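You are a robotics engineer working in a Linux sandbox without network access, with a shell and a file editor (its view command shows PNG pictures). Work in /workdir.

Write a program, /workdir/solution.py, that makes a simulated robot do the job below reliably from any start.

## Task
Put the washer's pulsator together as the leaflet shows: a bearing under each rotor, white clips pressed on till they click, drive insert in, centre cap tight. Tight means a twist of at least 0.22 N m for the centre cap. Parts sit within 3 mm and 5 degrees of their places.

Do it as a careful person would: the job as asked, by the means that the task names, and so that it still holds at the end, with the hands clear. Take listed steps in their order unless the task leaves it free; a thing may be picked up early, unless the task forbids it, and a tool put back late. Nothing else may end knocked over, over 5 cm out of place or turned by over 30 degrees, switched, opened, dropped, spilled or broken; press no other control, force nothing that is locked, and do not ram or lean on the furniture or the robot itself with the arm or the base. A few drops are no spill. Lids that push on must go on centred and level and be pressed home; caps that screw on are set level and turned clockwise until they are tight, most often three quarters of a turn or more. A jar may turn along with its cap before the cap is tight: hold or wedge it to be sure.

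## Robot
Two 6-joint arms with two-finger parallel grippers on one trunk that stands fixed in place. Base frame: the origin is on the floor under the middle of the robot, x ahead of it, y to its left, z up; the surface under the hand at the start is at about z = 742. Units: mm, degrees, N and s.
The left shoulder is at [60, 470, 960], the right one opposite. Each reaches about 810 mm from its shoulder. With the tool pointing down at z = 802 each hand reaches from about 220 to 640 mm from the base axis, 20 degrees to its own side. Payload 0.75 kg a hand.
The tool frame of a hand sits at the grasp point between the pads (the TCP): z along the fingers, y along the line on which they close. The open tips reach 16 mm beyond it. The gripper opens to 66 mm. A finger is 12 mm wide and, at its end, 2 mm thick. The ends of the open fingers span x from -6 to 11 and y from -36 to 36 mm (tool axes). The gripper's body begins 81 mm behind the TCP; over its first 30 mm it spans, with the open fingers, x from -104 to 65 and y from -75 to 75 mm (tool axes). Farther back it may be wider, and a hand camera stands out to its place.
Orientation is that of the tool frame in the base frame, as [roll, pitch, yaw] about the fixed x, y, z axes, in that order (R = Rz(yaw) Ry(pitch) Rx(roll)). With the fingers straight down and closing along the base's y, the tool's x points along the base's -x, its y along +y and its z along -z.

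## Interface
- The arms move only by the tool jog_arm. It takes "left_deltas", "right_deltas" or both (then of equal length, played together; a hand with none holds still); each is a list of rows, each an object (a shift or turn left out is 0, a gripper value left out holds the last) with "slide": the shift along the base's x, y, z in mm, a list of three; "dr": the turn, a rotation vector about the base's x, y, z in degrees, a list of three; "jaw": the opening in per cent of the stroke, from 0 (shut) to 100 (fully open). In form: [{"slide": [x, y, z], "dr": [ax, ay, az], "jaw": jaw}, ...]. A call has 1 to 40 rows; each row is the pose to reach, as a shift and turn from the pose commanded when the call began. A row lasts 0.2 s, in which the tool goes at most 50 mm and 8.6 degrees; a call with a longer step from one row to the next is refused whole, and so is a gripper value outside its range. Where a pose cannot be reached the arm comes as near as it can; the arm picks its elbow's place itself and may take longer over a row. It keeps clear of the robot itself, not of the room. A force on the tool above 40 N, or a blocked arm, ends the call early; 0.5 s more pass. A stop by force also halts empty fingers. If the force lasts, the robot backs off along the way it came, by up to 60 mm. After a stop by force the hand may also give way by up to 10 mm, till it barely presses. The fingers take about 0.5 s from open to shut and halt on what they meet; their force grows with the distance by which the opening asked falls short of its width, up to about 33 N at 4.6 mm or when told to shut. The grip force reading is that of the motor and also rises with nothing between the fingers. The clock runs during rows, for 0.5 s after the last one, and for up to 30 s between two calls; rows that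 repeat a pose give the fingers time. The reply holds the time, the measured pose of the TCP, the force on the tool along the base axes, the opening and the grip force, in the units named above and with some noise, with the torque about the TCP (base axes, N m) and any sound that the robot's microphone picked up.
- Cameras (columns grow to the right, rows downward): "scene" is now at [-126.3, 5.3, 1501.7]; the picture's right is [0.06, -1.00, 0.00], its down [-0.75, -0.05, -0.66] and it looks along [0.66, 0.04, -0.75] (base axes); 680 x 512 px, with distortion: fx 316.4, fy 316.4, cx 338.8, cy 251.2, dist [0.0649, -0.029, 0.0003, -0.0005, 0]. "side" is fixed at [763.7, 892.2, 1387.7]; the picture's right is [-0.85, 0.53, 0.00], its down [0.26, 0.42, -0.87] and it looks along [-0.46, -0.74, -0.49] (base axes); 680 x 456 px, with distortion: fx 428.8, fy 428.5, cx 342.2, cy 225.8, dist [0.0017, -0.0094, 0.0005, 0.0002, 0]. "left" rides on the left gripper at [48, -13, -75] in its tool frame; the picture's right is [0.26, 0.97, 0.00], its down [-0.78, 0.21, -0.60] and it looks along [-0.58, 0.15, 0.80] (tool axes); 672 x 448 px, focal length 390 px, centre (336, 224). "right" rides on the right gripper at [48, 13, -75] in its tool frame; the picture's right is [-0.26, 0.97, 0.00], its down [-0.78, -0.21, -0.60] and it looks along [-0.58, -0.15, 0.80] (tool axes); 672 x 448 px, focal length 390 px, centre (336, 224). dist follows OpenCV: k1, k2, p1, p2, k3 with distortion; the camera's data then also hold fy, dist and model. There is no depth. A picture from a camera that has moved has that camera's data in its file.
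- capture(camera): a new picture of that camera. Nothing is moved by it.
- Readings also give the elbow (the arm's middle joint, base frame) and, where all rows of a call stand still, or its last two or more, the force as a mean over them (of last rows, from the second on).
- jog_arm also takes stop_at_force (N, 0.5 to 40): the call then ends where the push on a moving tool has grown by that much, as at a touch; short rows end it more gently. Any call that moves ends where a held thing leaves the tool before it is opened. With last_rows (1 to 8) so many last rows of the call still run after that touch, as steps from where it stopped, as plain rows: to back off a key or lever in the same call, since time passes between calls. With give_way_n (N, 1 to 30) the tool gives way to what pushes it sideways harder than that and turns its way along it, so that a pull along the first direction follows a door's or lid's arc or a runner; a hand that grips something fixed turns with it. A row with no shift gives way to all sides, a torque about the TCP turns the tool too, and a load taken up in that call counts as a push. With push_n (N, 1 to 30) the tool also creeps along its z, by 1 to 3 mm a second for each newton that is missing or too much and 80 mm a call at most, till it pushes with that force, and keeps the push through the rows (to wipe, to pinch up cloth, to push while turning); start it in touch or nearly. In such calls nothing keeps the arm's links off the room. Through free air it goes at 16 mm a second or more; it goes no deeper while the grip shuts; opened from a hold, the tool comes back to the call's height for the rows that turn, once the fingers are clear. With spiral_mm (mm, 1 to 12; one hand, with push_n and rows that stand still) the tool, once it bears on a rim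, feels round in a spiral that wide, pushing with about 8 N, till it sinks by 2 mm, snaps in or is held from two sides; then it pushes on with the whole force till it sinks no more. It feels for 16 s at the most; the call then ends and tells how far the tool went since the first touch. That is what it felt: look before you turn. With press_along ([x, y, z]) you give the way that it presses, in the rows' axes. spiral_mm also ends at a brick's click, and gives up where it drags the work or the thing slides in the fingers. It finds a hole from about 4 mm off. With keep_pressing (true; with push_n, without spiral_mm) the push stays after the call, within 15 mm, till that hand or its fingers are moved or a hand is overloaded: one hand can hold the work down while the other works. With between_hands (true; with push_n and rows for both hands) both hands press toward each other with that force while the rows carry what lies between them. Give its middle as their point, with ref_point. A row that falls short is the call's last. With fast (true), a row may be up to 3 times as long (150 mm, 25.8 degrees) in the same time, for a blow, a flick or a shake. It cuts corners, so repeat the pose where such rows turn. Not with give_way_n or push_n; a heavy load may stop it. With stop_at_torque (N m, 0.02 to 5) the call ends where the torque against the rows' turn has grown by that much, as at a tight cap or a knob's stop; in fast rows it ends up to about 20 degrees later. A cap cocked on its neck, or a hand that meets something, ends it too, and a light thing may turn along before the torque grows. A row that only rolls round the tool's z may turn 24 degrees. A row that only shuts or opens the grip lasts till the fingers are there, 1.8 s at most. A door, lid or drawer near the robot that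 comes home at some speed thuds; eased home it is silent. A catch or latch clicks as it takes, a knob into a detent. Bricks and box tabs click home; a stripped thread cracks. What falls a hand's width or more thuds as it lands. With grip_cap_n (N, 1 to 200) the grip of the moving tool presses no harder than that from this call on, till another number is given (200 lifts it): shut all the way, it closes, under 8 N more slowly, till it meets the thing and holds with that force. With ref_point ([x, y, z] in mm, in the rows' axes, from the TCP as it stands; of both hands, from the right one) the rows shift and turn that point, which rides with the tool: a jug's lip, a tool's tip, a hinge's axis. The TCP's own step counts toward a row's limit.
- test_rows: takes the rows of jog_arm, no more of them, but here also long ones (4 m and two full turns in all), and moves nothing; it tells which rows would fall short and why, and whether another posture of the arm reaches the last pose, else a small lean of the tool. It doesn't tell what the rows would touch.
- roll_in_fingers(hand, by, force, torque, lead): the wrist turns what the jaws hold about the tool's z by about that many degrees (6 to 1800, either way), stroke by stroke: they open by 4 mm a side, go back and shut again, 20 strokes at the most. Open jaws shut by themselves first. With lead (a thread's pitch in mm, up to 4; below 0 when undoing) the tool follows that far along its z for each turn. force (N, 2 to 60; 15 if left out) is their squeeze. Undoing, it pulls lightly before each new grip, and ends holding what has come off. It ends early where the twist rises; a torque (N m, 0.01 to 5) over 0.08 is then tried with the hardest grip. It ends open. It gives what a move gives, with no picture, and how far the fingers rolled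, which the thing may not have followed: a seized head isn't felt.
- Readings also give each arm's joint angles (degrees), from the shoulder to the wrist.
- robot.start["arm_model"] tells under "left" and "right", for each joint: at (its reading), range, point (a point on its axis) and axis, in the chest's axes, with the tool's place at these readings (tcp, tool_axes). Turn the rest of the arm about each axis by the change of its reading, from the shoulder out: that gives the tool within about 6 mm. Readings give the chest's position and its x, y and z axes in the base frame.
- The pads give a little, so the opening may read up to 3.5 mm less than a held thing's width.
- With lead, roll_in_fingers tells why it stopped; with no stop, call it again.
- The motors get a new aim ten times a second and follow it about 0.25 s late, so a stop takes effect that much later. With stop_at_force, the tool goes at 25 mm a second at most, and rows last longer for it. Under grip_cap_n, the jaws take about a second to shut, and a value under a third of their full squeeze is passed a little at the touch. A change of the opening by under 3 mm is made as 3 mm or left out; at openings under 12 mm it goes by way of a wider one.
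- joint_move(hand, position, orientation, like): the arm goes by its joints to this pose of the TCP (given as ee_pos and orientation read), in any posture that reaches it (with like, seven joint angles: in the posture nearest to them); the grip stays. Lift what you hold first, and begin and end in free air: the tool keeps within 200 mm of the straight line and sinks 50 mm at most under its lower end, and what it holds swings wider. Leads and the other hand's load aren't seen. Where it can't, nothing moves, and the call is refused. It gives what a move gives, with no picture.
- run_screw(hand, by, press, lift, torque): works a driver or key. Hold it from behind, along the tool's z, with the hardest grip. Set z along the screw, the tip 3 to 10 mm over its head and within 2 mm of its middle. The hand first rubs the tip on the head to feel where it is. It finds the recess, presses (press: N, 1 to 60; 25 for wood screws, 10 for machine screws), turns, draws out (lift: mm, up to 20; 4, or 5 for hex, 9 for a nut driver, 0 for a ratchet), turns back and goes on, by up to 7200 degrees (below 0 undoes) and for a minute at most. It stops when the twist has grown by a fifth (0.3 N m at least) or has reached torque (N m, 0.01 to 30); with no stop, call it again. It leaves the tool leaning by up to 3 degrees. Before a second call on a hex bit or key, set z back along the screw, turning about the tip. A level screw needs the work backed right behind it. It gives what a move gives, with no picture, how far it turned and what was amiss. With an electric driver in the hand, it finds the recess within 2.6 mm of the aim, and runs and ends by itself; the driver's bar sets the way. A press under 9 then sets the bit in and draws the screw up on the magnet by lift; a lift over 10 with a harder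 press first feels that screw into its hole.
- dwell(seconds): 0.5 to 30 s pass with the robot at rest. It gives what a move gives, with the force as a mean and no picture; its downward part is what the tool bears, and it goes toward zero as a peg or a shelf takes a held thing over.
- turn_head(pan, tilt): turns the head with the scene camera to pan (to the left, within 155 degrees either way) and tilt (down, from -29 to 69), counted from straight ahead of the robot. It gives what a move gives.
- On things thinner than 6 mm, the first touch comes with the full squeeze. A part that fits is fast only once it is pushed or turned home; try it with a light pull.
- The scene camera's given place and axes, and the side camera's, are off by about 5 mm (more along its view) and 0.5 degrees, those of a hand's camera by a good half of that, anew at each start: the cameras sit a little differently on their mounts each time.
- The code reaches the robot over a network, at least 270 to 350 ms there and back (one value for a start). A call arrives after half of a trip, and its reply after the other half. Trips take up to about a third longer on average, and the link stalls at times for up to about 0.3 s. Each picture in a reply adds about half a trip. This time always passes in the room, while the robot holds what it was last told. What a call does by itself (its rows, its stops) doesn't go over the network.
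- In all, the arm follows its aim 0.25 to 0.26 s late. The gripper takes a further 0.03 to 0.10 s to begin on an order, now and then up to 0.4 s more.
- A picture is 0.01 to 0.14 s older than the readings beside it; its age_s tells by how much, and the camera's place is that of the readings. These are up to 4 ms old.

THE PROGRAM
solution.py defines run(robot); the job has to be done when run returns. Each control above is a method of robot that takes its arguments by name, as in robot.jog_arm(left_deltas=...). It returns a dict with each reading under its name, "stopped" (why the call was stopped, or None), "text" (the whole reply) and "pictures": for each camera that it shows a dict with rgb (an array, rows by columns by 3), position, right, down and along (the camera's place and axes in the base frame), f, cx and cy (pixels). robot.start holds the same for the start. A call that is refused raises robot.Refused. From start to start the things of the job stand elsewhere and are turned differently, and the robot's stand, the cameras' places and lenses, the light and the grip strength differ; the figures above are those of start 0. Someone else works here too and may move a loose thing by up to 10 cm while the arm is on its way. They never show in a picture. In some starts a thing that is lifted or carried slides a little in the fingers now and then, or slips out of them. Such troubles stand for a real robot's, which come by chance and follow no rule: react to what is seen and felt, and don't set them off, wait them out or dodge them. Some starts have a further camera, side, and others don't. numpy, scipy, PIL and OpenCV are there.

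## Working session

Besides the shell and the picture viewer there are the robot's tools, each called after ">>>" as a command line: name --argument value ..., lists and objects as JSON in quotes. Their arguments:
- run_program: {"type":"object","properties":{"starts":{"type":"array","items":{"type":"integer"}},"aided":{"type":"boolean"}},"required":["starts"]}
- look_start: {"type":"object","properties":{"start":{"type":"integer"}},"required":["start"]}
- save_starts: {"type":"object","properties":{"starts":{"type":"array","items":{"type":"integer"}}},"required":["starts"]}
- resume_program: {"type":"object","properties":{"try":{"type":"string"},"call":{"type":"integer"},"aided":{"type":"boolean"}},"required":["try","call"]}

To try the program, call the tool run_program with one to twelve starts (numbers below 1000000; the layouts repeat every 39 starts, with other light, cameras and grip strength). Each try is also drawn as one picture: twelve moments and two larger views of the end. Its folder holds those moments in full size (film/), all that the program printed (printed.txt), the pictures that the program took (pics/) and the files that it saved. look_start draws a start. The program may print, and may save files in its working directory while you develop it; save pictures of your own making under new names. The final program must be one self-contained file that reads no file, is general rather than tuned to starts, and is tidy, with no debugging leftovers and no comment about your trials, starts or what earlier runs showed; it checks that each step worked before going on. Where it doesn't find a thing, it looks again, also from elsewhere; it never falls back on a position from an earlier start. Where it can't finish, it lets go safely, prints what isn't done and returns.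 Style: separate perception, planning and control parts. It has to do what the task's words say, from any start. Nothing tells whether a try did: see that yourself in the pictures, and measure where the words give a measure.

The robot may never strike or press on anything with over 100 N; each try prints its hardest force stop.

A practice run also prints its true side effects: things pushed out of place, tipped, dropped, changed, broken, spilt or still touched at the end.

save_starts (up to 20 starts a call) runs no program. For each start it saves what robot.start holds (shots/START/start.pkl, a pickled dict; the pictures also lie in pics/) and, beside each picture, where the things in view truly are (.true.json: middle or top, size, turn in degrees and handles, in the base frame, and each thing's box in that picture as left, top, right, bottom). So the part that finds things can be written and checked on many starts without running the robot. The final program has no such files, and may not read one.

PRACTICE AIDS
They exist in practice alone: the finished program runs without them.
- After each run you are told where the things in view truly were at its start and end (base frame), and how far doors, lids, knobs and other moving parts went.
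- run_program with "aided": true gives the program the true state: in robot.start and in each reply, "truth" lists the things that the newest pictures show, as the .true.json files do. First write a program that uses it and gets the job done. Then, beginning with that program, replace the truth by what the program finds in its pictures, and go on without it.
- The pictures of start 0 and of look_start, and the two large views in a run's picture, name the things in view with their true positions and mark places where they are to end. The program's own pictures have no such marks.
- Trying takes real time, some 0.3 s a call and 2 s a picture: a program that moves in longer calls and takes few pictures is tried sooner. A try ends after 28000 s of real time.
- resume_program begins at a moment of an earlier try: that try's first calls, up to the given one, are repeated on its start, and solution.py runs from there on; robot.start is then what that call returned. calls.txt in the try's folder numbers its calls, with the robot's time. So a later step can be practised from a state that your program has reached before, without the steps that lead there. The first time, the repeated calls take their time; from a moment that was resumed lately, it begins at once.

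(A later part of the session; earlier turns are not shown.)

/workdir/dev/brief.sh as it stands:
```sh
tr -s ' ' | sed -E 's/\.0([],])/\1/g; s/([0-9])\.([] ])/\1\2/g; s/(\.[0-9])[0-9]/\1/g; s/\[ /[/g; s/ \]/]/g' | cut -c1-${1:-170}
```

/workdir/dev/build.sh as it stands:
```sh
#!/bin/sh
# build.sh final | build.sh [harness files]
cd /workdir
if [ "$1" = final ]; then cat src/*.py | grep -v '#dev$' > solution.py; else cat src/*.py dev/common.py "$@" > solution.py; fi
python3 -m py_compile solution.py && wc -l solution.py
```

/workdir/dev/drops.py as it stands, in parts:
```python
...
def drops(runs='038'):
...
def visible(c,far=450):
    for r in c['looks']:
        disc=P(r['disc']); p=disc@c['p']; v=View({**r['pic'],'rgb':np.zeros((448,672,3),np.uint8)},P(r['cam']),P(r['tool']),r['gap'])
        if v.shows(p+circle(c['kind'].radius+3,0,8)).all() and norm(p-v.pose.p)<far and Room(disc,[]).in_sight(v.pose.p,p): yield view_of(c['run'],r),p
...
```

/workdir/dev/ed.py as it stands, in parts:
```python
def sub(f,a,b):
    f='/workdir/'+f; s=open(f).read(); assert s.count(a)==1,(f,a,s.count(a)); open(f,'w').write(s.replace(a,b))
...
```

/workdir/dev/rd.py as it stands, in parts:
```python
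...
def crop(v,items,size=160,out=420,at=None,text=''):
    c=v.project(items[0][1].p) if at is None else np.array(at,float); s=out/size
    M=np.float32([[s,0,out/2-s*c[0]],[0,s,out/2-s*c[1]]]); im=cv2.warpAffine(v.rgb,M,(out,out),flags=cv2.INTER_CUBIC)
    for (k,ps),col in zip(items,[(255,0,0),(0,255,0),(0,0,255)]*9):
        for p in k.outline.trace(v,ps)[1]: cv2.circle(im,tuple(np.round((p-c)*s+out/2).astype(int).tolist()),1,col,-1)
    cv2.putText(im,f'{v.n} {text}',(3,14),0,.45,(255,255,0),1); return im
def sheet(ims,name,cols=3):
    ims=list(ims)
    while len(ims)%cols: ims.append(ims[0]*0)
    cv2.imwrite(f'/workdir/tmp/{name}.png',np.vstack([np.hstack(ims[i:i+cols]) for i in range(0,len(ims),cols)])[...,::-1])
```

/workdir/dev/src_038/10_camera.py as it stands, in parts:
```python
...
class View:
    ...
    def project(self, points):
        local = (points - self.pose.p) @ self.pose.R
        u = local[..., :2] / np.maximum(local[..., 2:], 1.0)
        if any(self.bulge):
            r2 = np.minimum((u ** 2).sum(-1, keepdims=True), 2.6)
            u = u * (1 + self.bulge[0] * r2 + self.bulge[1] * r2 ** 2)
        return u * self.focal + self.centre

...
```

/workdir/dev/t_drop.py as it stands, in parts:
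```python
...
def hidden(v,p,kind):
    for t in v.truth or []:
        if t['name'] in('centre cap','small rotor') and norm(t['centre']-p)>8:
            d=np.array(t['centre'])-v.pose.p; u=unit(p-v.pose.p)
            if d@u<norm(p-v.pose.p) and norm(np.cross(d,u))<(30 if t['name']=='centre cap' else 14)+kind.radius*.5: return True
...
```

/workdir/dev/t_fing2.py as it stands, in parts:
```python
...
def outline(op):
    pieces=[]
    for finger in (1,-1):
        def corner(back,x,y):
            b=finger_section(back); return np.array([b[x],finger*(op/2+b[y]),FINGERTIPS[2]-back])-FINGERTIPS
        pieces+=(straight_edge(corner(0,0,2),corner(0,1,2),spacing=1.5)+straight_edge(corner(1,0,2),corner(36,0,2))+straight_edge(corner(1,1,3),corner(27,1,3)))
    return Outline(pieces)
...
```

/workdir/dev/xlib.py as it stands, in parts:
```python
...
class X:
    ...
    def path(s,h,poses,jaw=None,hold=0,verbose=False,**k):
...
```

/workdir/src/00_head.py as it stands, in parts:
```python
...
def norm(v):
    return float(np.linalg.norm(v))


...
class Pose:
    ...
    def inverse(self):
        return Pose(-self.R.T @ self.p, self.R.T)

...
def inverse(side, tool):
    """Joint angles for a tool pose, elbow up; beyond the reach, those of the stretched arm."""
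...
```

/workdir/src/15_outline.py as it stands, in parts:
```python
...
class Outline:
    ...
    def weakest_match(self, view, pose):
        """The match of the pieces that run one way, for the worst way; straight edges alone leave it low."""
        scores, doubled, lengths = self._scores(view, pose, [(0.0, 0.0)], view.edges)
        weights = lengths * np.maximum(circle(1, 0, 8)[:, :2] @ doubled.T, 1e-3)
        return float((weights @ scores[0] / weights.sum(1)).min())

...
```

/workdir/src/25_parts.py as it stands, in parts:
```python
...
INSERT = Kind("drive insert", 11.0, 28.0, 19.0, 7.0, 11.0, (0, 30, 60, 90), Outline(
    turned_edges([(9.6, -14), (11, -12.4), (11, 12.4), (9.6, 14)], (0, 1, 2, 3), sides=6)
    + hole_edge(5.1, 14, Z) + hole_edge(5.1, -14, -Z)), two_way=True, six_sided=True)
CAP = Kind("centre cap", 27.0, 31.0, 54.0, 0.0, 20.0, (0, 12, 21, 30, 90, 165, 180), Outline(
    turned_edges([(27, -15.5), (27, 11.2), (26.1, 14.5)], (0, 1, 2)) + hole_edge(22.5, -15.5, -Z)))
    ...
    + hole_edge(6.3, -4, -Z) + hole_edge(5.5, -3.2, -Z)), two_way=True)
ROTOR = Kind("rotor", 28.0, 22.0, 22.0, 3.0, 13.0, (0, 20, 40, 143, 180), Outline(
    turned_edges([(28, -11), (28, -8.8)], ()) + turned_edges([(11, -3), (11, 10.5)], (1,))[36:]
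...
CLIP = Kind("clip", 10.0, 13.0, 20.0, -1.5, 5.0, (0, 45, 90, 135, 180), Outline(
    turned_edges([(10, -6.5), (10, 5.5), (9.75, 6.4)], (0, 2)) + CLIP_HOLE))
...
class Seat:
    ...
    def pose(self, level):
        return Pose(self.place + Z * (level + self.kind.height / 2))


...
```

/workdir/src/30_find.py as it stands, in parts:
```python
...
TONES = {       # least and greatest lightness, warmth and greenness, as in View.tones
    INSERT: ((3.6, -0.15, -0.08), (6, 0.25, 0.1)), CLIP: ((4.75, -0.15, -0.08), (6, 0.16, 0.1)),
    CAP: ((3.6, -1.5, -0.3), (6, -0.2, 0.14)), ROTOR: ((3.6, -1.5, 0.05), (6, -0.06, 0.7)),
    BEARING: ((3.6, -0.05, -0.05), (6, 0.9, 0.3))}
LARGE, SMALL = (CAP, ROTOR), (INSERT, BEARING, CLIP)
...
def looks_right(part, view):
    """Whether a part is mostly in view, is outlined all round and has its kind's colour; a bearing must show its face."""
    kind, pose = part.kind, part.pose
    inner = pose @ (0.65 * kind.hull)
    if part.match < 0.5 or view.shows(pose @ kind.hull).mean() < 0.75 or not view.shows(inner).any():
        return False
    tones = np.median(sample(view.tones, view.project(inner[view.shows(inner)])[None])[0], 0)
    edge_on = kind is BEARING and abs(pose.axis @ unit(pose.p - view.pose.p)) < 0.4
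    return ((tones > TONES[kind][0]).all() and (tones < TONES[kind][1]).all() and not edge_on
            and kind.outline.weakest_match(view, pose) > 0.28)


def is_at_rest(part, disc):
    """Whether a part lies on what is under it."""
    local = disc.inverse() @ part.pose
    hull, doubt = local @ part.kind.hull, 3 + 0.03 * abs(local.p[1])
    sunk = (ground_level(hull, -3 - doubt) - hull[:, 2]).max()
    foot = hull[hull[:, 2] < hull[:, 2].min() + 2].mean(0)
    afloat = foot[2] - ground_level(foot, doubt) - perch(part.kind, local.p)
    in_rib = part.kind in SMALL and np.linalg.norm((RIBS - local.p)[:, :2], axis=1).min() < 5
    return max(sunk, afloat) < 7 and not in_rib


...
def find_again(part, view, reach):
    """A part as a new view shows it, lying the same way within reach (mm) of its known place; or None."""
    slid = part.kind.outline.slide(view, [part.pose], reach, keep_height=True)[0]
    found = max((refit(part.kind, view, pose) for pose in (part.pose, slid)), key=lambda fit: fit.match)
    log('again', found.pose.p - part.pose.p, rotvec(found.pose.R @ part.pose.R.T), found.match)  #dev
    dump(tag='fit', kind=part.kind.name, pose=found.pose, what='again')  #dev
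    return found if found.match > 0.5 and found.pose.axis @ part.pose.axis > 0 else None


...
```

```bash
cd /workdir && cat dev/seg.sh dev/t_one.py dev/fits.py dev/drops.py; sh dev/seg.sh 039_start259 640 760 170 | head -60
```

```text
awk -v a=$2 -v b=$3 '$1>=a && $1<=b' /workdir/runs/$1/log.txt | grep -v '!!' | sed 's/array//g' | sh /workdir/dev/brief.sh ${4:-130}
from drops import *
D=drops()
for a in sys.argv[1:]:
    s,n=a.split(':')
    for c in D:
        for r in c['looks']:
            if c['run'].endswith(s) and r['n']==int(n):
                v=view_of(c['run'],r); k=c['kind']; p=v.disc@c['p']; print(a,c['p'],c['tilt']); F=[]
                for tilt in k.tilts:
                    F+=[refit(k,v,q) for q in k.outline.slide(v,list(resting_poses(k,tilt,v,p,v.disc)),max(14,.85*k.radius),True)[:3]]
                for f in sorted(F,key=lambda f:-f.match)[:3]: print('  ',v.disc.inverse()@f.pose.p,round(angle_between(f.pose.axis,Z)),round(f.match,2),round(k.outline.weakest_match(v,f.pose),2),looks_right(f,v),is_at_rest(f,v.disc))
from rd import *
def fits(run,what=None,lo=0,hi=1e9):
    last=None
    for d in records(run):
        if d['tag']=='look': last=d
        elif d['tag']=='fit' and (what is None or d['what'] in what) and lo<=d['n']<=hi: yield d,view_of(run,last)
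if __name__=='__main__':
    ims=[]
    for a in sys.argv[1:]:
        run,what,lo,hi=a.split(':')
        for d,v in fits(run.replace('_','_start'),what.split(',') if what else None,int(lo),int(hi)):
            k=BYNAME[d['kind']]; ps=P(d['pose']); ims.append(crop(v,[(k,ps)],(k.radius*2+30)*390/(v.pose.inverse()@ps.p)[2],240,text=f"{run} {d['what']} {k.outline.match(v,ps)[0]:.2f}"))
    sheet(ims[:20],'a',min(5,len(ims)))
"""Dataset of drops: (run, n0, n1, kind, true local position, tilt, lost, views)."""
from rd import *
import re
def drops(runs='038'):
    out=[]
    for d in sorted(glob.glob(f'/workdir/runs/{runs}_*')):
        run=os.path.basename(d); cur=None; L=[r for r in records(run) if r['tag']=='look' and r['n']<2300]
        for l in open(d+'/log.txt'):
            w=l.split()
            if len(w)<2: continue
            if w[1]=='DROP': cur=dict(run=run,n0=int(w[0]),kind=[k for k in KINDS if k.name in l][0],p=None)
            elif w[1]=='LANDED' and cur:
                cur['p']=np.array([float(x) for x in re.search(r'\[(.*?)\]',l)[1].split()]); cur['tilt']=int(re.search(r'tilt (\d+)',l)[1])
            elif cur and (w[1]=='FOUND' or 'LOST' in l):
                cur['lost']='LOST' in l; cur['n1']=int(w[0])+(12 if cur['lost'] else 0)
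                cur['looks']=[r for r in L if cur['n0']<r['n']<=cur['n1']]
                if cur['p'] is not None and cur['p'][2]>-100: out.append(cur)
                cur=None
    return out
def visible(c,far=450):
    for r in c['looks']:
        disc=P(r['disc']); p=disc@c['p']; v=View({**r['pic'],'rgb':np.zeros((448,672,3),np.uint8)},P(r['cam']),P(r['tool']),r['gap'])
        if v.shows(p+circle(c['kind'].radius+3,0,8)).all() and norm(p-v.pose.p)<far and Room(disc,[]).in_sight(v.pose.p,p): yield view_of(c['run'],r),p
if __name__=='__main__':
    D=drops(); print(len(D),sum(c['lost'] for c in D)); ims=[]
    for c in D:
        if c['lost']:
            V=sorted(visible(c),key=lambda a:norm(a[1]-a[0].pose.p))
            for v,p in V[:1]+V[-1:]: ims.append(crop(v,[],(2*c['kind'].radius+45)*390/(v.pose.inverse()@p)[2],170,at=v.project(p),text=f"{c['run'][-3:]} t{c['tilt']} {len(V)}"))
    sheet(ims,'a',8)
 645 again [0.0 -0.0 -0.1] [0 0 0] 0.8
 645 grasp miss [0.5 0.4 -0.6]
 646 gap 24.6
 648 hand [0.5 -0.0 0.1] 0.7 free [0.3 -0.0 0.4] [-0.1 -1.7 -0.0] 0.7 gap 24.6 (([3.6, -4.5, 1.6]), 0)
 651 DROP bearing 9 19 [34 45 80]
 652 LANDED rotor bearing [19 35 9] tilt 17 [541, 181, 788] reach 561
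 652 TROUBLE dev drop
 657 sight [-0.6 -0.3 0.5] [-0.1 0.1 -1.3]
 657 on seat right bearing 39.9 0.1 0 TRUE (([62.7, 111.4, 5.4]), 17)
 657 on seat right bearing 1.2 0.1 14 TRUE (([62.7, 111.4, 5.4]), 17)
 659 sight [-0.5 -0.4 0.4] [-0.1 0.1 -1.4]
 659 on seat right bearing -2.3 0.0 0 TRUE (([62.7, 111.4, 5.4]), 17)
 659 on seat right bearing 12.0 0.0 13 TRUE (([62.7, 111.4, 5.4]), 17)
 661 sight [-0.3 0.1 -0] [-0.0 0.1 -1.5]
 661 on seat right bearing 31.9 0.1 0 TRUE (([62.7, 111.4, 5.4]), 17)
 661 on seat right bearing 34.8 0.2 13 TRUE (([62.7, 111.4, 5.4]), 17)
 663 search [5 15 20.7] 576 True
 665 search [95 135 -20] 476 True
 667 search [35 -165 -20] 432 True
 669 search [-55 195 -20] 378 True
 671 inspect None
 673 inspect None
 675 inspect None
 677 inspect None
 680 search [155 -15 -20] 331 True
 682 search [-115 -255 -20] 300 True
 685 inspect clip [-201 -495 -30] tilt 90 0.5 ('err', ([-207., -186., -9]), 0)
 687 inspect None
 689 inspect None
 691 inspect clip [-202 -480 -30] tilt 90 0.6 ('err', ([-208., -171., -9]), 0)
 693 inspect None
 696 search [125 285 -20] 253 True
 698 inspect None
 701 inspect None
 703 search [-55 345 -20] 217 True
 706 search [155 -345 -20] 152 True
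 709 search [-115 435 -32] 115 True
 711 search [215 225 -32] 93 True
 713 inspect None
 716 inspect None
 719 search [65 -435 -32] 84 True
 722 search [-145 15 -20] 63 True
 724 search [185 465 -32] 60 True
 727 search [95 -105 -20] 37 True
 729 search [-55 -135 -20] 35 True
 731 search [-205 -285 -32] 33 True
 733 search [-55 -465 -32] 26 True
 735 inspect clip [-195 -488 -28] tilt 117 0.6 ('err', ([-201., -179., -8]), 0)
 737 inspect None
 739 inspect None
 741 inspect None
 743 inspect None
 745 search [155 -225 -20] 17 True
 748 search [65 525 -32] 15 True
 750 search [5 15 20.7] 576 True
 752 inspect None
 754 inspect None
 756 search [-115 105 -20] 494 True
 756 TROUBLE LOST right bearing DEV too many looks
```

```bash
cd /workdir/dev && export OMP_NUM_THREADS=1 && cat > t_lost.py <<'EOF'
from drops import *
D=drops(sys.argv[1]); ims=[]
print(len(D))
for c in D:
    if c['lost']:
        V=sorted(visible(c),key=lambda a:norm(a[1]-a[0].pose.p))
        print(c['run'],c['n0'],c['n1'],c['kind'].name,c['p'],c['tilt'],len(V))
        for v,p in V[:2]+V[-2:]: ims.append(crop(v,[],(2*c['kind'].radius+55)*390/(v.pose.inverse()@p)[2],220,at=v.project(p),text=f"{c['run'][-3:]} t{c['tilt']} {len(V)}"))
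sheet(ims,'a',8)
EOF
python t_lost.py 039; sh seg.sh 039_start251 90 200 170 | head -60
```

```text
119
039_start120 1043 1165 bearing [244. 848. -26.] 90 3
039_start250 613 732 bearing [-39. 145. -14.] 90 8
039_start250 1195 1315 rotor [61.  0. 28.] 88 12
039_start259 651 768 bearing [19. 35.  9.] 17 11
 90 hand [0.0 0.0 0.0] 0.7 free [-0.5 -0.1 -0.2] [0.5 -2.7 -0.1] 0.7 gap 17.8 (([-0.3, 2.3, 0.2]), 0)
 93 DROP drive insert 25 26 [-0 -0 63]
 94 LANDED drive insert [-32 61 9] tilt 90 [462, 37, 788] reach 591
 94 TROUBLE dev drop
 99 sight [-0.0 -0.1 -0.2] [0.0 -0.0 -0]
 99 on seat drive insert 12.1 0.0 0 TRUE (([-32.1, 60.9, -4.6]), 90)
 99 on seat drive insert 21.6 0.0 13 TRUE (([-32.1, 60.9, -4.6]), 90)
 101 sight [0.2 -0.5 -0.1] [0.0 0.0 -0.0]
 101 on seat drive insert -2.4 0.0 0 TRUE (([-32.1, 60.9, -4.6]), 90)
 101 on seat drive insert -0.6 0.0 12 TRUE (([-32.1, 60.9, -4.6]), 90)
 103 sight [0.2 0.1 0.2] [0.0 0.0 -0.0]
 103 on seat drive insert 13.6 -0.0 0 TRUE (([-32.1, 60.9, -4.6]), 90)
 103 on seat drive insert 17.0 0.1 11 TRUE (([-32.1, 60.9, -4.6]), 90)
 105 search [5 -15 20.7] 576 True
 108 inspect drive insert [-32 60 10] tilt 90 0.6 ('err', ([0., -1., 0]), 90)
 111 inspect clip [-30 55 11] tilt 90 0.5 ('err', ([147., 171., 37]), 46)
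 113 inspect drive insert [-33 60 10] tilt 90 0.7 ('err', ([-1., -1., 0]), 90)
 113 == drive insert left -50 5.0 True 410.0
 113 FOUND after 7
 115 again [-0.8 0.3 -0.4] [-0 0 0.4] 0.3
 115 TROUBLE the drive insert is no longer where it was
 120 sight [-0.2 0.0 -0] [0.1 -0.0 0.0]
 120 on seat drive insert -0.7 0.0 0 TRUE (([-32.1, 60.9, -4.6]), 90)
 120 on seat drive insert 0.5 0.1 13 TRUE (([-32.1, 60.9, -4.6]), 90)
 122 sight [-1.2 -1.0 -0.6] [-0.0 0.0 -0.1]
 122 on seat drive insert 13.8 0.0 0 TRUE (([-32.1, 60.9, -4.6]), 90)
 122 on seat drive insert 22.8 0.0 13 TRUE (([-32.1, 60.9, -4.6]), 90)
 125 sight [-0.6 -1.8 0.9] [-0.1 0.1 -0.2]
 125 on seat drive insert -1.4 0.0 0 TRUE (([-32.1, 60.9, -4.6]), 90)
 125 on seat drive insert 9.6 0.1 16 TRUE (([-32.1, 60.9, -4.6]), 90)
 127 search [-25 45 8] 576 True
 129 inspect None
 131 inspect drive insert [-33 61 9] tilt 90 0.6 ('err', ([-1., 0., -0]), 90)
 134 inspect drive insert [-32 60 9] tilt 90 0.5 ('err', ([0., -1., -0]), 90)
 134 == drive insert left -50 5.1 True 481.4
 137 again [-1.3 -0.5 0] [-0 0 -0.1] 0.3
 137 TROUBLE the drive insert is no longer where it was
 142 sight [-0.1 -0.1 0] [0.0 -0.0 0.0]
 142 on seat drive insert -0.6 0.0 0 TRUE (([-32.1, 60.9, -4.6]), 90)
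 142 on seat drive insert -0.2 0.1 11 TRUE (([-32.1, 60.9, -4.6]), 90)
 144 sight [-1.1 -0.7 -0.8] [-0.0 0.0 -0.1]
 144 on seat drive insert 13.5 0.0 0 TRUE (([-32.1, 60.9, -4.6]), 90)
 144 on seat drive insert 22.7 0.0 13 TRUE (([-32.1, 60.9, -4.6]), 90)
 147 sight [-0.8 -1.9 0.9] [-0.1 0.1 -0.2]
 147 on seat drive insert 4.2 0.0 0 TRUE (([-32.1, 60.9, -4.6]), 90)
 147 on seat drive insert 9.3 0.1 16 TRUE (([-32.1, 60.9, -4.6]), 90)
 149 search [-25 45 8] 576 True
 151 inspect None
 153 inspect drive insert [-33 61 9] tilt 90 0.5 ('err', ([-1., -0., -0]), 90)
 156 inspect drive insert [-32 60 9] tilt 90 0.6 ('err', ([0., -1., -0]), 90)
 156 == drive insert left -50 5.1 True 560.2
 159 again [-1.6 0.1 0.2] [-0 0 0.0] 0.3
 159 TROUBLE the drive insert is no longer where it was
 164 sight [-0.3 -0.3 -0.2] [0.0 -0 0.0]
 164 on seat drive insert -0.8 0.0 0 TRUE (([-32.1, 60.9, -4.6]), 90)
 164 on seat drive insert -0.3 0.0 12 TRUE (([-32.1, 60.9, -4.6]), 90)
 166 sight [-1.2 -0.8 -0.9] [-0.0 0.0 -0.1]
 166 on seat drive insert 2.0 0.0 0 TRUE (([-32.1, 60.9, -4.6]), 90)
 166 on seat drive insert 22.1 0.1 11 TRUE (([-32.1, 60.9, -4.6]), 90)
 169 sight [-0.7 -1.7 1.0] [-0.1 0.1 -0.1]
```

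View /workdir/tmp/a.png

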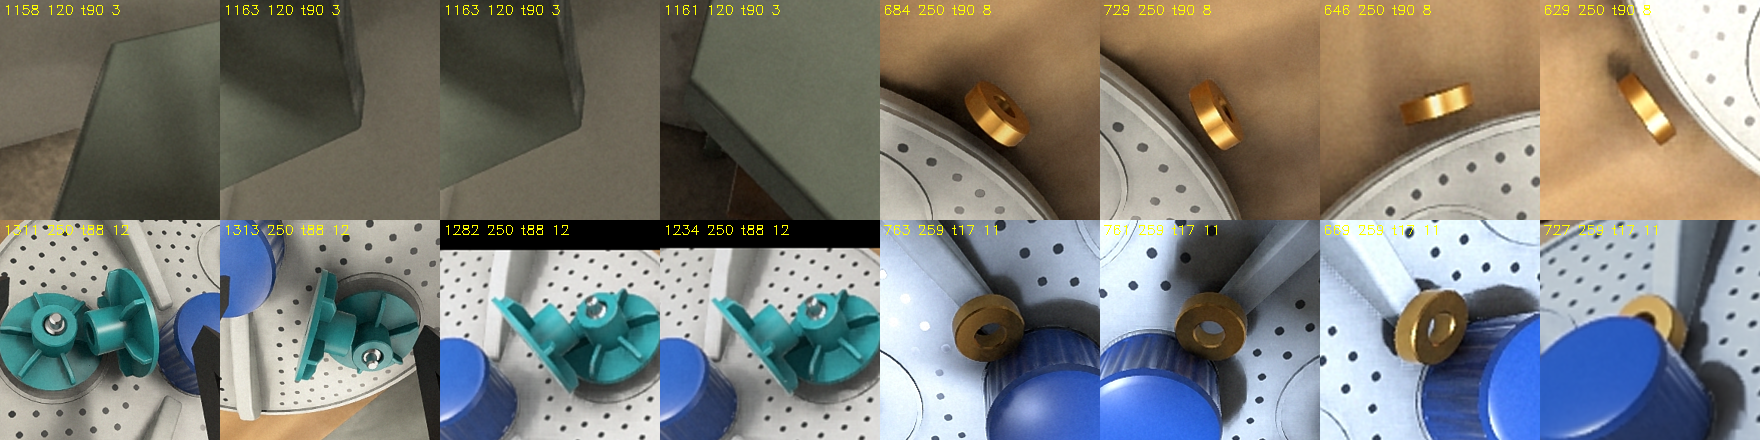

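```bash
cd /workdir/dev && export OMP_NUM_THREADS=1 && sed -i 's/^D=drops()$/D=drops(os.environ.get("R","038"))/' t_one.py && R=039 python t_one.py 259:763 259:761 259:669 259:663 250:684 250:729 250:646 250:629 250:1311 250:1313 250:1282; cat t_drop.py; sh seg.sh 039_start252 240 420 150 | grep -v -e 'on seat' -e sight | head -50
```

```text
259:763 [19. 35.  9.] 17
   [19.17 35.88  9.22] 16 0.82 0.8 True False
   [19.14 35.88  9.14] 16 0.81 0.8 True False
   [19.19 35.89  9.21] 16 0.8 0.76 True False
259:761 [19. 35.  9.] 17
   [19.05 36.36  9.74] 17 0.82 0.8 True False
   [19.04 36.45  9.96] 16 0.78 0.75 True False
   [19.09 36.2   9.44] 16 0.77 0.73 True False
259:669 [19. 35.  9.] 17
   [19.92 34.78  8.84] 15 0.74 0.68 True False
   [19.84 34.98  9.1 ] 15 0.74 0.67 True False
   [19.85 35.02  9.12] 15 0.74 0.68 True False
259:663 [19. 35.  9.] 17
   [19.85 35.09  8.82] 10 0.85 0.8 True False
   [19.64 36.27 16.6 ] 0 0.84 0.78 True False
   [20.13 35.42  8.4 ] 15 0.84 0.77 True False
250:684 [-39. 145. -14.] 90
   [-36.62 146.79 -13.38] 90 0.72 0.7 False True
   [-36.63 146.79 -13.34] 90 0.72 0.7 False True
   [-50.78 153.44  14.34] 90 0.38 0.27 False False
250:729 [-39. 145. -14.] 90
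   [-36.08 146.66 -14.51] 90 0.71 0.65 False True
   [-46.55 149.59  13.8 ] 90 0.44 0.23 False False
   [-37.33 141.05 -15.21] 55 0.42 0.23 False True
250:646 [-39. 145. -14.] 90
   [-35.9  146.73 -15.15] 90 0.78 0.75 False True
   [-50.96 144.99  12.88] 90 0.67 0.38 False False
   [-27.09 131.07 -14.99] 90 0.52 -0.61 False False
250:629 [-39. 145. -14.] 90
   [-33.13 146.96 -15.06] 90 0.71 0.51 False True
   [-15.77 150.23  12.96] 90 0.68 0.48 False False
   [-46.69 135.85 -15.04] 90 0.55 -0.02 False True
250:1311 [61.  0. 28.] 88
   [57.17 -4.51 20.95] 142 0.4 0.3 False True
   [59.85 -2.05 27.14] 142 0.36 0.3 False True
   [57.31 -8.41 15.47] 145 0.35 0.14 False True
250:1313 [61.  0. 28.] 88
   [90.65 -1.93 16.18] 0 0.62 0.46 True True
   [89.62 -1.07 18.16] 0 0.61 0.43 True True
   [87.95  1.21 21.78] 22 0.53 0.46 True True
250:1282 [61.  0. 28.] 88
   [82.64 -4.16 18.67] 20 0.38 0.15 False True
   [78.01 28.99 11.09] 180 0.32 0.25 False True
   [ 71.9  -12.15  15.66] 142 0.31 0.24 False True
"""Recognition on the drop data: t_drop.py [pos] [neg]"""
from drops import *
import collections,multiprocessing as mp,time
cv2.setNumThreads(1)
def hidden(v,p,kind):
    for t in v.truth or []:
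        if t['name'] in('centre cap','small rotor') and norm(t['centre']-p)>8:
            d=np.array(t['centre'])-v.pose.p; u=unit(p-v.pose.p)
            if d@u<norm(p-v.pose.p) and norm(np.cross(d,u))<(30 if t['name']=='centre cap' else 14)+kind.radius*.5: return True
D=drops()
def pos(i):
    c=D[i]
    V=[(v,p) for v,p in visible(c,400) if angle_between(p-v.pose.p,-Z)<52 and not hidden(v,p,c['kind'])]; k=c['kind']; kinds=LARGE if k in LARGE else SMALL; out=[]
    for far in (1,0):
        for v,p in [a for a in V if (norm(a[1]-a[0].pose.p)>220)==far][:3]:
            l=min((q for q,ks in find_lumps(v,v.disc) if ks is kinds),key=lambda q:norm(v.project(q)-v.project(p)),default=None)
            lump=l is not None and norm(v.project(l)-v.project(p))*norm(p-v.pose.p)/390<16
            r=recognise(v,l if lump and far else p+(4,-3,0),v.disc,kinds)
            t=r and angle_between(r.pose.axis,Z); fold=lambda t:min(t,180-t) if k.two_way or (far and k is CLIP) else t
            ok=bool(r and r.kind is k and abs(fold(t)-fold(c['tilt']))<13 and norm(r.pose.p-p)<10)
            im=None if (r and lump if far else ok) else crop(v,[(r.kind,r.pose)] if r else [],(2*k.radius+30)*390/(v.pose.inverse()@p)[2],150,at=v.project(p),text=f"{c['run'][-2:]} {'LF'[1-far] if not lump else ''} {r.match if r else 0:.2f}")
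            out.append((k.name,far,lump,bool(r),ok,im,r and (r.match,r.kind.outline.weakest_match(v,r.pose)),c['run'],v.n))
    return out
def negs():
    out=[]; rng=np.random.default_rng(0)
    for d in sorted(glob.glob('/workdir/runs/038_*')):
        run=os.path.basename(d); L={r['n']:r for r in records(run) if r['tag']=='look' and r['n']<2300}; T=open(d+'/log.txt').read().split('\n')
        for key in (' search ',' inspect '):
            ns=[int(l.split()[0]) for l in T if key in l]; ns=[n for n in ns if n in L]
            if len(ns)>20: out+=[(run,key,L[n]) for n in rng.choice(ns,8,replace=False)]
    return out
def neg(a):
    run,key,r=a; v=view_of(run,r); out=[]; true=[np.array(t['centre']) for t in v.truth if t['name'] in('centre cap','small rotor','rotor bearing','rotor clip','drive insert')]
    off=lambda q,m:all(norm(np.cross(t-v.pose.p,unit(q-v.pose.p)))>m for t in true)
    n=0
    for q,ks in find_lumps(v,v.disc):
        if off(q,30):
            n+=1; x=recognise(v,q,v.disc,ks)
            if x and off(x.pose.p,22): out.append((x.kind.name,norm(x.pose.p-v.pose.p),x.match,x.kind.outline.weakest_match(v,x.pose),crop(v,[(x.kind,x.pose)],(2*x.kind.radius+30)*390/(v.pose.inverse()@x.pose.p)[2],150,text=f"{x.kind.name[-4:]} {x.match:.2f} {x.kind.outline.weakest_match(v,x.pose):.2f}")))
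    return n,out
if __name__=='__main__':
    t0=time.time()
    with mp.Pool(2) as pool:
        if 'pos' in sys.argv:
            R=sum(pool.map(pos,range(len(D)),1),[]); pickle.dump(R,open('/workdir/tmp/pos.pkl','wb'))
            for k in KINDS:
                f=[r for r in R if r[0]==k.name and r[1]]; c=[r for r in R if r[0]==k.name and not r[1]]
                print(k.name,'far',len(f),'lump',sum(r[2] for r in f),'suspect',sum(r[2] and r[3] for r in f),'| close',len(c),'any',sum(r[3] for r in c),'ok',sum(r[4] for r in c),np.percentile([r[6] for r in c if r[4]],[0,10,50],axis=0).T.ravel())
            sheet([r[5] for r in R if r[5] is not None][:45],'a',9)
        if 'neg' in sys.argv:
            N=pool.map(neg,negs(),1); F=sum((o for _,o in N),[])
            print('views',len(N),'lumps',sum(n for n,_ in N),'false',collections.Counter((f[0],'far' if f[1]>220 else 'close') for f in F))
            if F: sheet([f[4] for f in sorted(F,key=lambda f:-f[2])][:27],'b',9)
    print(round(time.time()-t0),'s')
 241 hand [0.6 -0.0 0.1] 0.9 free [0.6 -0.1 -0.1] [0.0 -0.4 0.7] 0.9 gap 52.9 (([-4.7, -6.8, 4.1]), 0)
 244 DROP centre cap 12 19 [30 -64 80]
 245 LANDED centre cap [-25 -158 0] tilt 133 [447, -83, 773] reach 547
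 245 TROUBLE dev drop
 258 search [5 -15 20.7] 576 True
 260 inspect centre cap [-24 -159 -3] tilt 29 0.6 ('err', ([1., -1., -4]), 133)
 263 inspect centre cap [-28 -158 -5] tilt 7 0.5 ('err', ([-3., 0., -6]), 133)
 266 inspect centre cap [-31 -166 -2] tilt 157 0.6 ('err', ([-8., -7., -2]), 133)
 268 inspect centre cap [-26 -159 -2] tilt 39 0.6 ('err', ([-1., -1., -2]), 133)
 270 inspect centre cap [-26 -161 3] tilt 44 0.9 ('err', ([-1., -3., 2]), 133)
 272 search [5 -165 -20] 478 True
 274 inspect centre cap [-26 -156 -3] tilt 22 0.6 ('err', ([-1., 2., -3]), 133)
 276 inspect centre cap [-24 -158 -1] tilt 23 0.5 ('err', ([1., -0., -1]), 133)
 278 inspect centre cap [-28 -156 -2] tilt 26 0.6 ('err', ([-2., 2., -2]), 133)
 278 == centre cap left -20 0.8 True 915.1
 278 FOUND after 13
 282 again [1.6 -2.2 1.5] [-2.1 -1.1 0.1] 0.5
 288 again [0.9 0.3 -1.1] [-1.3 -1.4 2.0] 0.5
 288 grasp miss [0.4 -1.3 0.6]
 289 gap 58.1
 289 TROUBLE the fingers did not close on the centre cap
 300 search [-25 -165 -20] 576 True
 302 inspect None
 305 inspect centre cap [-25 -159 3] tilt 46 0.8 ('err', ([-2., -1., 1]), 131)
 307 inspect centre cap [-23 -159 -0] tilt 22 0.5 ('err', ([-1., -2., -2]), 131)
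 309 inspect centre cap [-24 -156 -6] tilt 0 0.5 ('err', ([-0., 2., -8]), 131)
 311 inspect centre cap [-25 -158 -2] tilt 37 0.5 ('err', ([-2., -0., -4]), 131)
 313 search [35 -75 8] 487 True
 315 inspect None
 317 inspect None
 319 search [155 -195 -20] 435 True
 321 search [-115 -285 -20] 390 True
 324 search [125 75 -20] 346 True
 326 search [-145 -45 -20] 293 True
 329 search [155 -405 -20] 269 True
 332 search [-85 195 -20] 240 True
 334 search [155 195 -20] 191 True
 336 search [-55 -15 8] 162 True
 338 search [-115 345 -20] 159 True
 340 search [215 -45 -32] 121 True
 343 search [5 -465 -32] 111 True
 346 search [155 405 -20] 106 True
 348 search [-205 -255 -32] 74 True
 350 search [-25 465 -32] 70 True
 353 search [95 -105 -20] 41 True
 355 search [245 -405 -32] 40 True
 358 search [215 105 -32] 35 True
 360 search [-145 15 -20] 32 True
 362 search [-145 495 -32] 31 True
 364 search [245 285 -32] 13 True
```

```bash
cd /workdir/dev && export OMP_NUM_THREADS=1 && python fits.py 039_251:inspect,again:105:140 039_251:inspect,again:1860:1900 039_252:inspect,again:245:330
```

```text
(no output)
```

View /workdir/tmp/a.png

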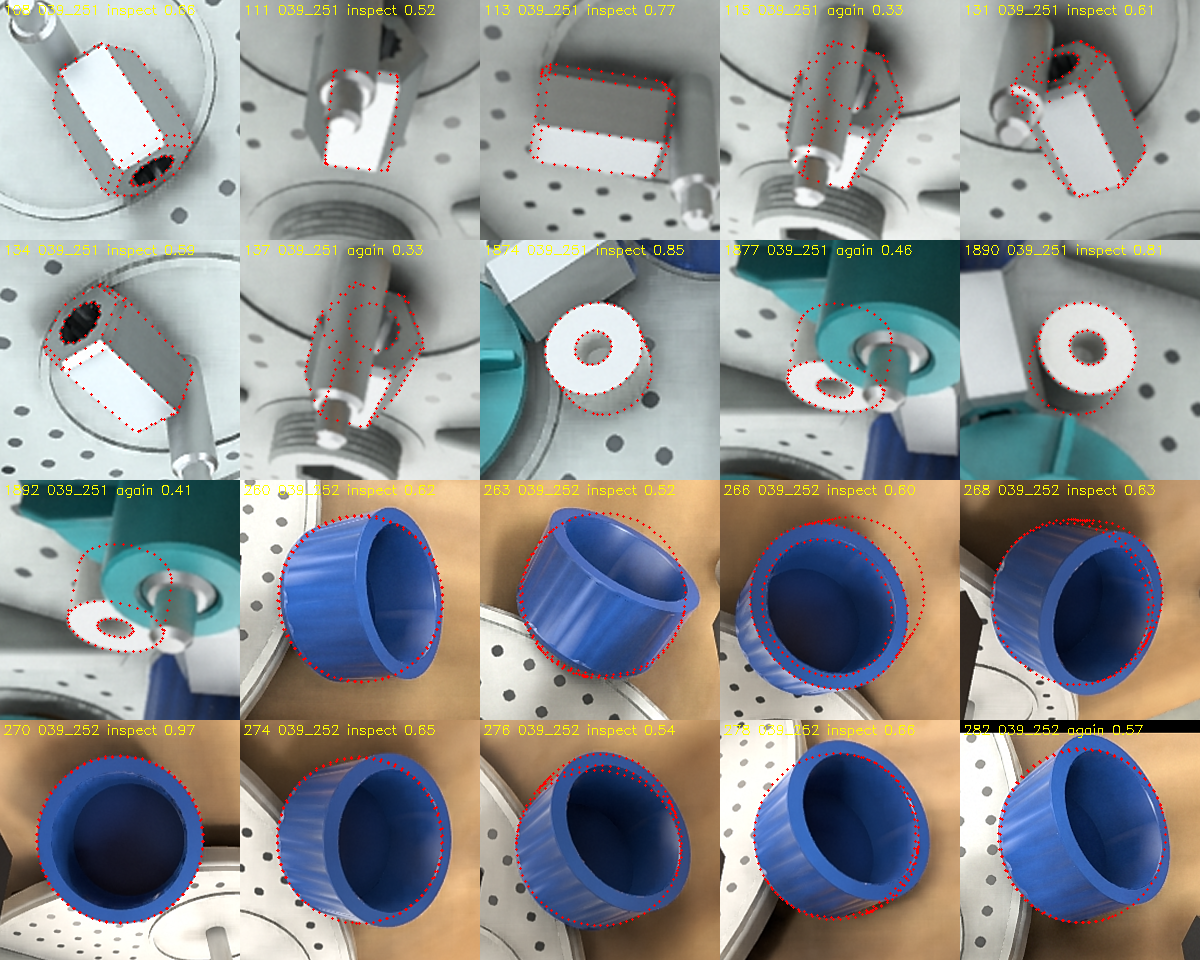

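```bash
cd /workdir && export OMP_NUM_THREADS=1 && cp -r src dev/src_039 && cat > tmp/e.py <<'EOF'
import sys; sys.path.insert(0,'/workdir/dev')
from ed import *
sub('25_parts.py','(0, 12, 21, 30, 90, 165, 180)','(0, 12, 21, 30, 45, 90, 135, 150, 165, 180)')
sub('25_parts.py','(0, 20, 40, 143, 180)','(0, 20, 40, 85, 143, 180)')
sub('30_find.py','''    """Whether a part is mostly in view, is outlined all round and has its kind's colour; a bearing must show its face."""''','''    """Whether a part is mostly in view, has its kind's colour and is outlined all round; a bearing's mere rim, clearly."""''')
sub('30_find.py','''(tones < TONES[kind][1]).all() and not edge_on
            and kind.outline.weakest_match(view, pose) > 0.28)''','''(tones < TONES[kind][1]).all()
            and kind.outline.weakest_match(view, pose) > (0.55 if edge_on else 0.28))''')
sub('30_find.py','in_rib = part.kind in SMALL and','in_rib = part.kind in (INSERT, CLIP) and')
sub('30_find.py','''    """A part as a new view shows it, lying the same way within reach (mm) of its known place; or None."""''','''    """A part as a new view shows it, lying the same way within reach (mm) of its known place; or None.

    Right at that place it may be half hidden.
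    """''')
sub('30_find.py','''    return found if found.match > 0.5 and found''','''    least = 0.3 if norm(found.pose.p - part.pose.p) < 3 else 0.5
    return found if found.match > least and found''')
EOF
cat dev/ed.py; python tmp/e.py; sh dev/build.sh dev/x_drop.py; cat dev/x_drop.py; grep -h ' again ' runs/03[0-9]_*/log.txt | awk '{print $NF}' | python -c "
import sys,numpy as np
a=np.array([float(x) for x in sys.stdin]); print(len(a),np.histogram(a,np.arange(-.1,1.01,.1))[0])"; grep ' again ' runs/03[0-8]_*/log.txt | awk '$NF<0.5' | sed 's/array//g' | cut -c1-140 | head -50
```

```text
def sub(f,a,b):
    f='/workdir/'+f; s=open(f).read(); assert s.count(a)==1,(f,a,s.count(a)); open(f,'w').write(s.replace(a,b))
def between(f,a,b,new):
    f='/workdir/'+f; s=open(f).read(); i=s.index(a); j=s.index(b,i) if b else len(s); open(f,'w').write(s[:i]+new+s[j:])
2051 solution.py

G['cap']=2300
def run(robot):
    w=Workplace(robot); f=Fitter(w); rng=np.random.default_rng(int(abs(robot.start['left_ee_pos'][0])*1000))
    S={'armed':False,'looks':None,'stray':None,'kind':None}; lost={k:[] for k in KINDS}; undone=[]
    travel,look_at,call,pick=w.travel,w.look_at,w.link.call,f.pick
    def note():
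        for t in G['truth'] or []:
            known=[p.pose.p for p in w.room().parts if p.kind is S['kind'] and p not in [w.fitted.get(S['seat'])]]+[p for p in lost[S['kind']] if p is not None]
            if NAMES.get(t['name']) is S['kind'] and all(norm(p-t['centre'])>18 for p in known) and S['stray'] is None:
                S['stray']=np.array(t['centre']); log('LANDED',t['name'],(true_disc().inverse()@S['stray']).round(),'tilt',t.get('tilt'),t['centre'],'reach',round(min(norm((S['stray']-s)[:2]) for s in SHOULDER.values())))
    def t(arm,goal,**o):
        if not (f.hold and S['armed']): return travel(arm,goal,**o)
        S['armed']=False; w.park(but=arm); w.parked.discard(arm.side)
        path=plan_travel(w.room(),arm.side,arm.target,goal); k=int(rng.integers(3,len(path))); a=max(1,k-8)
        arm.follow(path[:a],trim=False,rest=0)
        jaw=min(100.,100*(arm.opening+12)/STROKE)
        def c(name,**kw):
            for row in kw[arm.side+'_deltas'][-3:]: row['jaw']=jaw
            return call(name,**kw)
        w.link.call=c
        try: arm.follow(path[a:k+3],trim=False,rest=0)
        finally: w.link.call=call
        arm.set_opening(0,rest=3)
        log('DROP',f.hold.kind.name,k,len(path),(w.disc.inverse()@(path[k]@FINGERTIPS)).round())
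        S.update(looks=0,stray=None,kind=f.hold.kind); w.link.view('scene'); note()
        raise Trouble('dev drop')
    def l(*a,**k):
        if S['looks'] is not None:
            S['looks']+=1
            if S['looks']>45: raise DeadEnd('DEV too many looks')
        v=look_at(*a,**k)
        if S['looks'] is not None: note()
        return v
    def p(tr):
        if S['looks'] is not None: log('FOUND after',S['looks'])
        S['looks']=None; return pick(tr)
    w.travel,w.look_at,f.pick=t,l,p
    w.missing=lambda kind: sum(s.kind is kind for s in SEATS)>sum(q.kind is kind for q in w.room().parts)+len(lost[kind])
    try:
        w.find_disc(); f.draw_work_nearer()
        for seat in SEATS:
            S.update(armed=True,seat=seat)
            try: f.fit(seat)
            except Trouble as e:
                log('TROUBLE LOST',seat.name,e); undone.append(seat.name); S.update(looks=None,armed=False)
                if 'DEV CAP' in str(e): break
                f.recover()
                if S['stray'] is not None:
                    q=w.disc@true_disc().inverse()@S['stray']; sights=[]
                    for _ in range(3):
                        v=look_at(q,150,Z,27,sights)
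                        if v is not None: sights.append(unit(q-v.pose.p)); log_part('post',recognise(v,q,w.disc,[seat.kind]),w.disc)
                    w.loose=[x for x in w.loose if norm(x.pose.p-q)>15]
                if w.missing(seat.kind): lost[seat.kind].append(S['stray'])
    except Trouble as e:
        log('TROUBLE FATAL',e); undone.append('fatal')
    with suppress(Trouble): f.recover()
    finish(w,[s for s in SEATS if s.name in undone])
    w.park()
2105 [  0  45 159  38  16  20  28  71 237 883 608]
runs/032_start78/log.txt: 258 again [15.65  9.89 -1.1 ] [-0.  0.  0.] 0.05
runs/032_start93/log.txt:1048 again [ 0.64 -5.01  0.58] [0. 0. 0.] 0.08
runs/032_start93/log.txt:1311 again [4.34 3.87 0.33] [ 0.  0. -0.] 0.48
runs/032_start93/log.txt:1628 again [-4.02  0.13 -0.59] [-0. -0.  0.] 0.13
runs/032_start93/log.txt:1876 again [ 0.47 12.24  0.76] [-0.  0. -0.] 0.18
runs/032_start93/log.txt:2196 again [-6.87 14.12 -0.76] [ 0. -0. -0.] 0.01
runs/032_start93/log.txt:2531 again [ 0.99 -2.55 -0.29] [-0. -0.  0.] 0.15
runs/035_start120/log.txt:1197 again [ 0.14 -0.01 -0.68] [-0. -0.  0.] 0.42
runs/035_start130/log.txt: 924 again [ -6.94 -12.35   0.02] [-0.  0.  0.] 0.02
runs/035_start132/log.txt: 911 again [ 3.91  4.5  -2.02] [-0. -0.  0.] 0.09
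runs/036_start137/log.txt:1153 again [-1.22  6.74  0.07] [-0. -0.  0.] 0.05
runs/038_start240/log.txt: 349 again [ 0.42 13.64  3.36] [-0.95  4.94 -0.49] 0.21
runs/038_start240/log.txt: 375 again [ 2.16 -2.37  1.6 ] [-1.88  1.69  7.49] 0.15
runs/038_start240/log.txt: 409 again [-4.1   6.19  0.13] [-1.83 -0.95  2.3 ] 0.14
runs/038_start240/log.txt: 514 again [ 7.71 -1.35  0.4 ] [-0.33 -0.54 -4.12] 0.08
runs/038_start240/log.txt: 559 again [-8.44  2.88 -0.25] [-0.  0.  8.] 0.17
runs/038_start240/log.txt: 699 again [-0.05 -0.22  0.19] [-0.   -0.    4.01] 0.13
runs/038_start240/log.txt: 723 again [ 1.57 17.9   0.17] [ 3.55 -0.1  -5.32] 0.08
runs/038_start240/log.txt: 747 again [-0.39 -0.25 -0.24] [  5.1   12.42 -11.27] 0.16
runs/038_start240/log.txt: 772 again [-0.11 -0.45 -0.13] [ 7.6  14.02 -9.07] 0.15
runs/038_start240/log.txt: 798 again [-13.76  -1.1   -0.04] [ 3.86 26.35 -8.06] 0.18
runs/038_start240/log.txt: 822 again [-13.46  -3.27  -0.23] [  4.45  23.51 -10.74] 0.15
runs/038_start240/log.txt: 969 again [15.31  0.5   1.36] [ 2.21 -2.41 -9.89] 0.14
runs/038_start240/log.txt: 990 again [-2.09  0.51  1.03] [-2.81  6.05 -3.82] 0.15
runs/038_start240/log.txt:1011 again [-4.55  5.75  0.99] [-0.75  0.93 -5.41] 0.15
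runs/038_start240/log.txt:1037 again [-2.19  2.13  1.76] [  3.74   1.58 -16.26] 0.14
runs/038_start240/log.txt:1050 again [6.84 2.49 0.28] [  3.57 -17.1   -0.29] 0.33
runs/038_start240/log.txt:1089 again [ 7.82 19.94  2.7 ] [ 0.96 -7.47  3.89] 0.15
runs/038_start240/log.txt:1165 again [ 0.19  0.11 -0.04] [ 0.4 13.2 -9.8] 0.15
runs/038_start240/log.txt:1199 again [0.21 1.91 0.11] [-0.   -0.    2.28] 0.19
runs/038_start240/log.txt:1228 again [0.21 1.81 0.15] [-0.   -0.    1.61] 0.2
runs/038_start240/log.txt:1260 again [4.11 0.73 1.18] [  3.42 -16.96   0.91] 0.26
runs/038_start240/log.txt:1306 again [ 0.72 -1.77 -0.33] [ 3.32  0.38 -0.57] 0.07
runs/038_start240/log.txt:1392 again [-12.04 -20.66   2.34] [-0.    0.   -2.87] 0.11
runs/038_start240/log.txt:1455 again [ 3.55 -0.1   1.44] [  2.95 -16.34  -0.39] 0.22
runs/038_start240/log.txt:1474 again [ 3.06 -0.93  2.11] [  2.43 -20.17   0.03] 0.2
runs/038_start241/log.txt: 208 again [12.11  2.67  0.09] [ 4.33 -5.7  -2.62] 0.13
runs/038_start241/log.txt:1358 again [-4.21  0.3   5.17] [  0.22 -19.99   4.81] 0.15
runs/038_start243/log.txt: 177 again [ -7.99 -11.55   0.03] [ -3.67 -12.97  -2.78] 0.07
runs/038_start243/log.txt: 452 again [-0.82 -7.41 -0.05] [ -4.32 -22.38  -1.29] 0.12
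runs/038_start243/log.txt: 494 again [  0.34 -14.01   0.02] [ -3.21 -14.79  -1.64] 0.2
runs/038_start243/log.txt: 654 again [14.11 -7.9  -0.51] [ 0.84 -5.71 -2.9 ] 0.12
runs/038_start243/log.txt: 737 again [ 4.09  7.38 -0.14] [-2.15 -4.8  -3.26] 0.11
runs/038_start243/log.txt: 793 again [-8.92 -6.75  0.87] [-0.34 12.61  0.49] 0.27
runs/038_start243/log.txt: 831 again [-8.68 -3.01  0.91] [-3.01  1.36  2.56] 0.15
runs/038_start243/log.txt: 886 again [ 0.37 -1.28 -0.63] [ 1.   -8.03  5.43] 0.17
runs/038_start243/log.txt: 965 again [-15.19  -1.78  -1.41] [1.36 5.59 2.31] 0.08
runs/038_start243/log.txt: 979 again [-11.6   16.51  -0.79] [-0.44 11.95  0.46] 0.42
runs/038_start243/log.txt:1041 again [  1.29 -17.02   0.24] [-2.65 -3.5  -5.59] 0.09
runs/038_start243/log.txt:1114 again [-8.91  2.08  0.09] [-6.49  3.45 -6.48] 0.15Traceback (most recent call last):
  File "/workdir/tmp/e.py", line 3, in <module>
    sub('25_parts.py','(0, 12, 21, 30, 90, 165, 180)','(0, 12, 21, 30, 45, 90, 135, 150, 165, 180)')
    ~~~^^^^^^^^^^^^^^^^^^^^^^^^^^^^^^^^^^^^^^^^^^^^^^^^^^^^^^^^^^^^^^^^^^^^^^^^^^^^^^^^^^^^^^^^^^^^^
  File "/workdir/dev/ed.py", line 2, in sub
    f='/workdir/'+f; s=open(f).read(); assert s.count(a)==1,(f,a,s.count(a)); open(f,'w').write(s.replace(a,b))
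                       ~~~~^^^
FileNotFoundError: [Errno 2] No such file or directory: '/workdir/25_parts.py'
```

```bash
cd /workdir && export OMP_NUM_THREADS=1 && sed -i "s#sub('\([0-9]\)#sub('src/\1#" tmp/e.py && python tmp/e.py && sh dev/build.sh dev/x_drop.py && cd dev && sed -i 's/^D=drops()$/D=drops(os.environ.get("R","038"))/' t_drop.py && R=039 timeout 570 python t_drop.py neg
```

```text
2055 solution.py
views 160 lumps 988 false Counter({('clip', 'far'): 17, ('bearing', 'far'): 5, ('clip', 'close'): 5, ('drive insert', 'far'): 4, ('drive insert', 'close'): 1, ('bearing', 'close'): 1})
264 s
```

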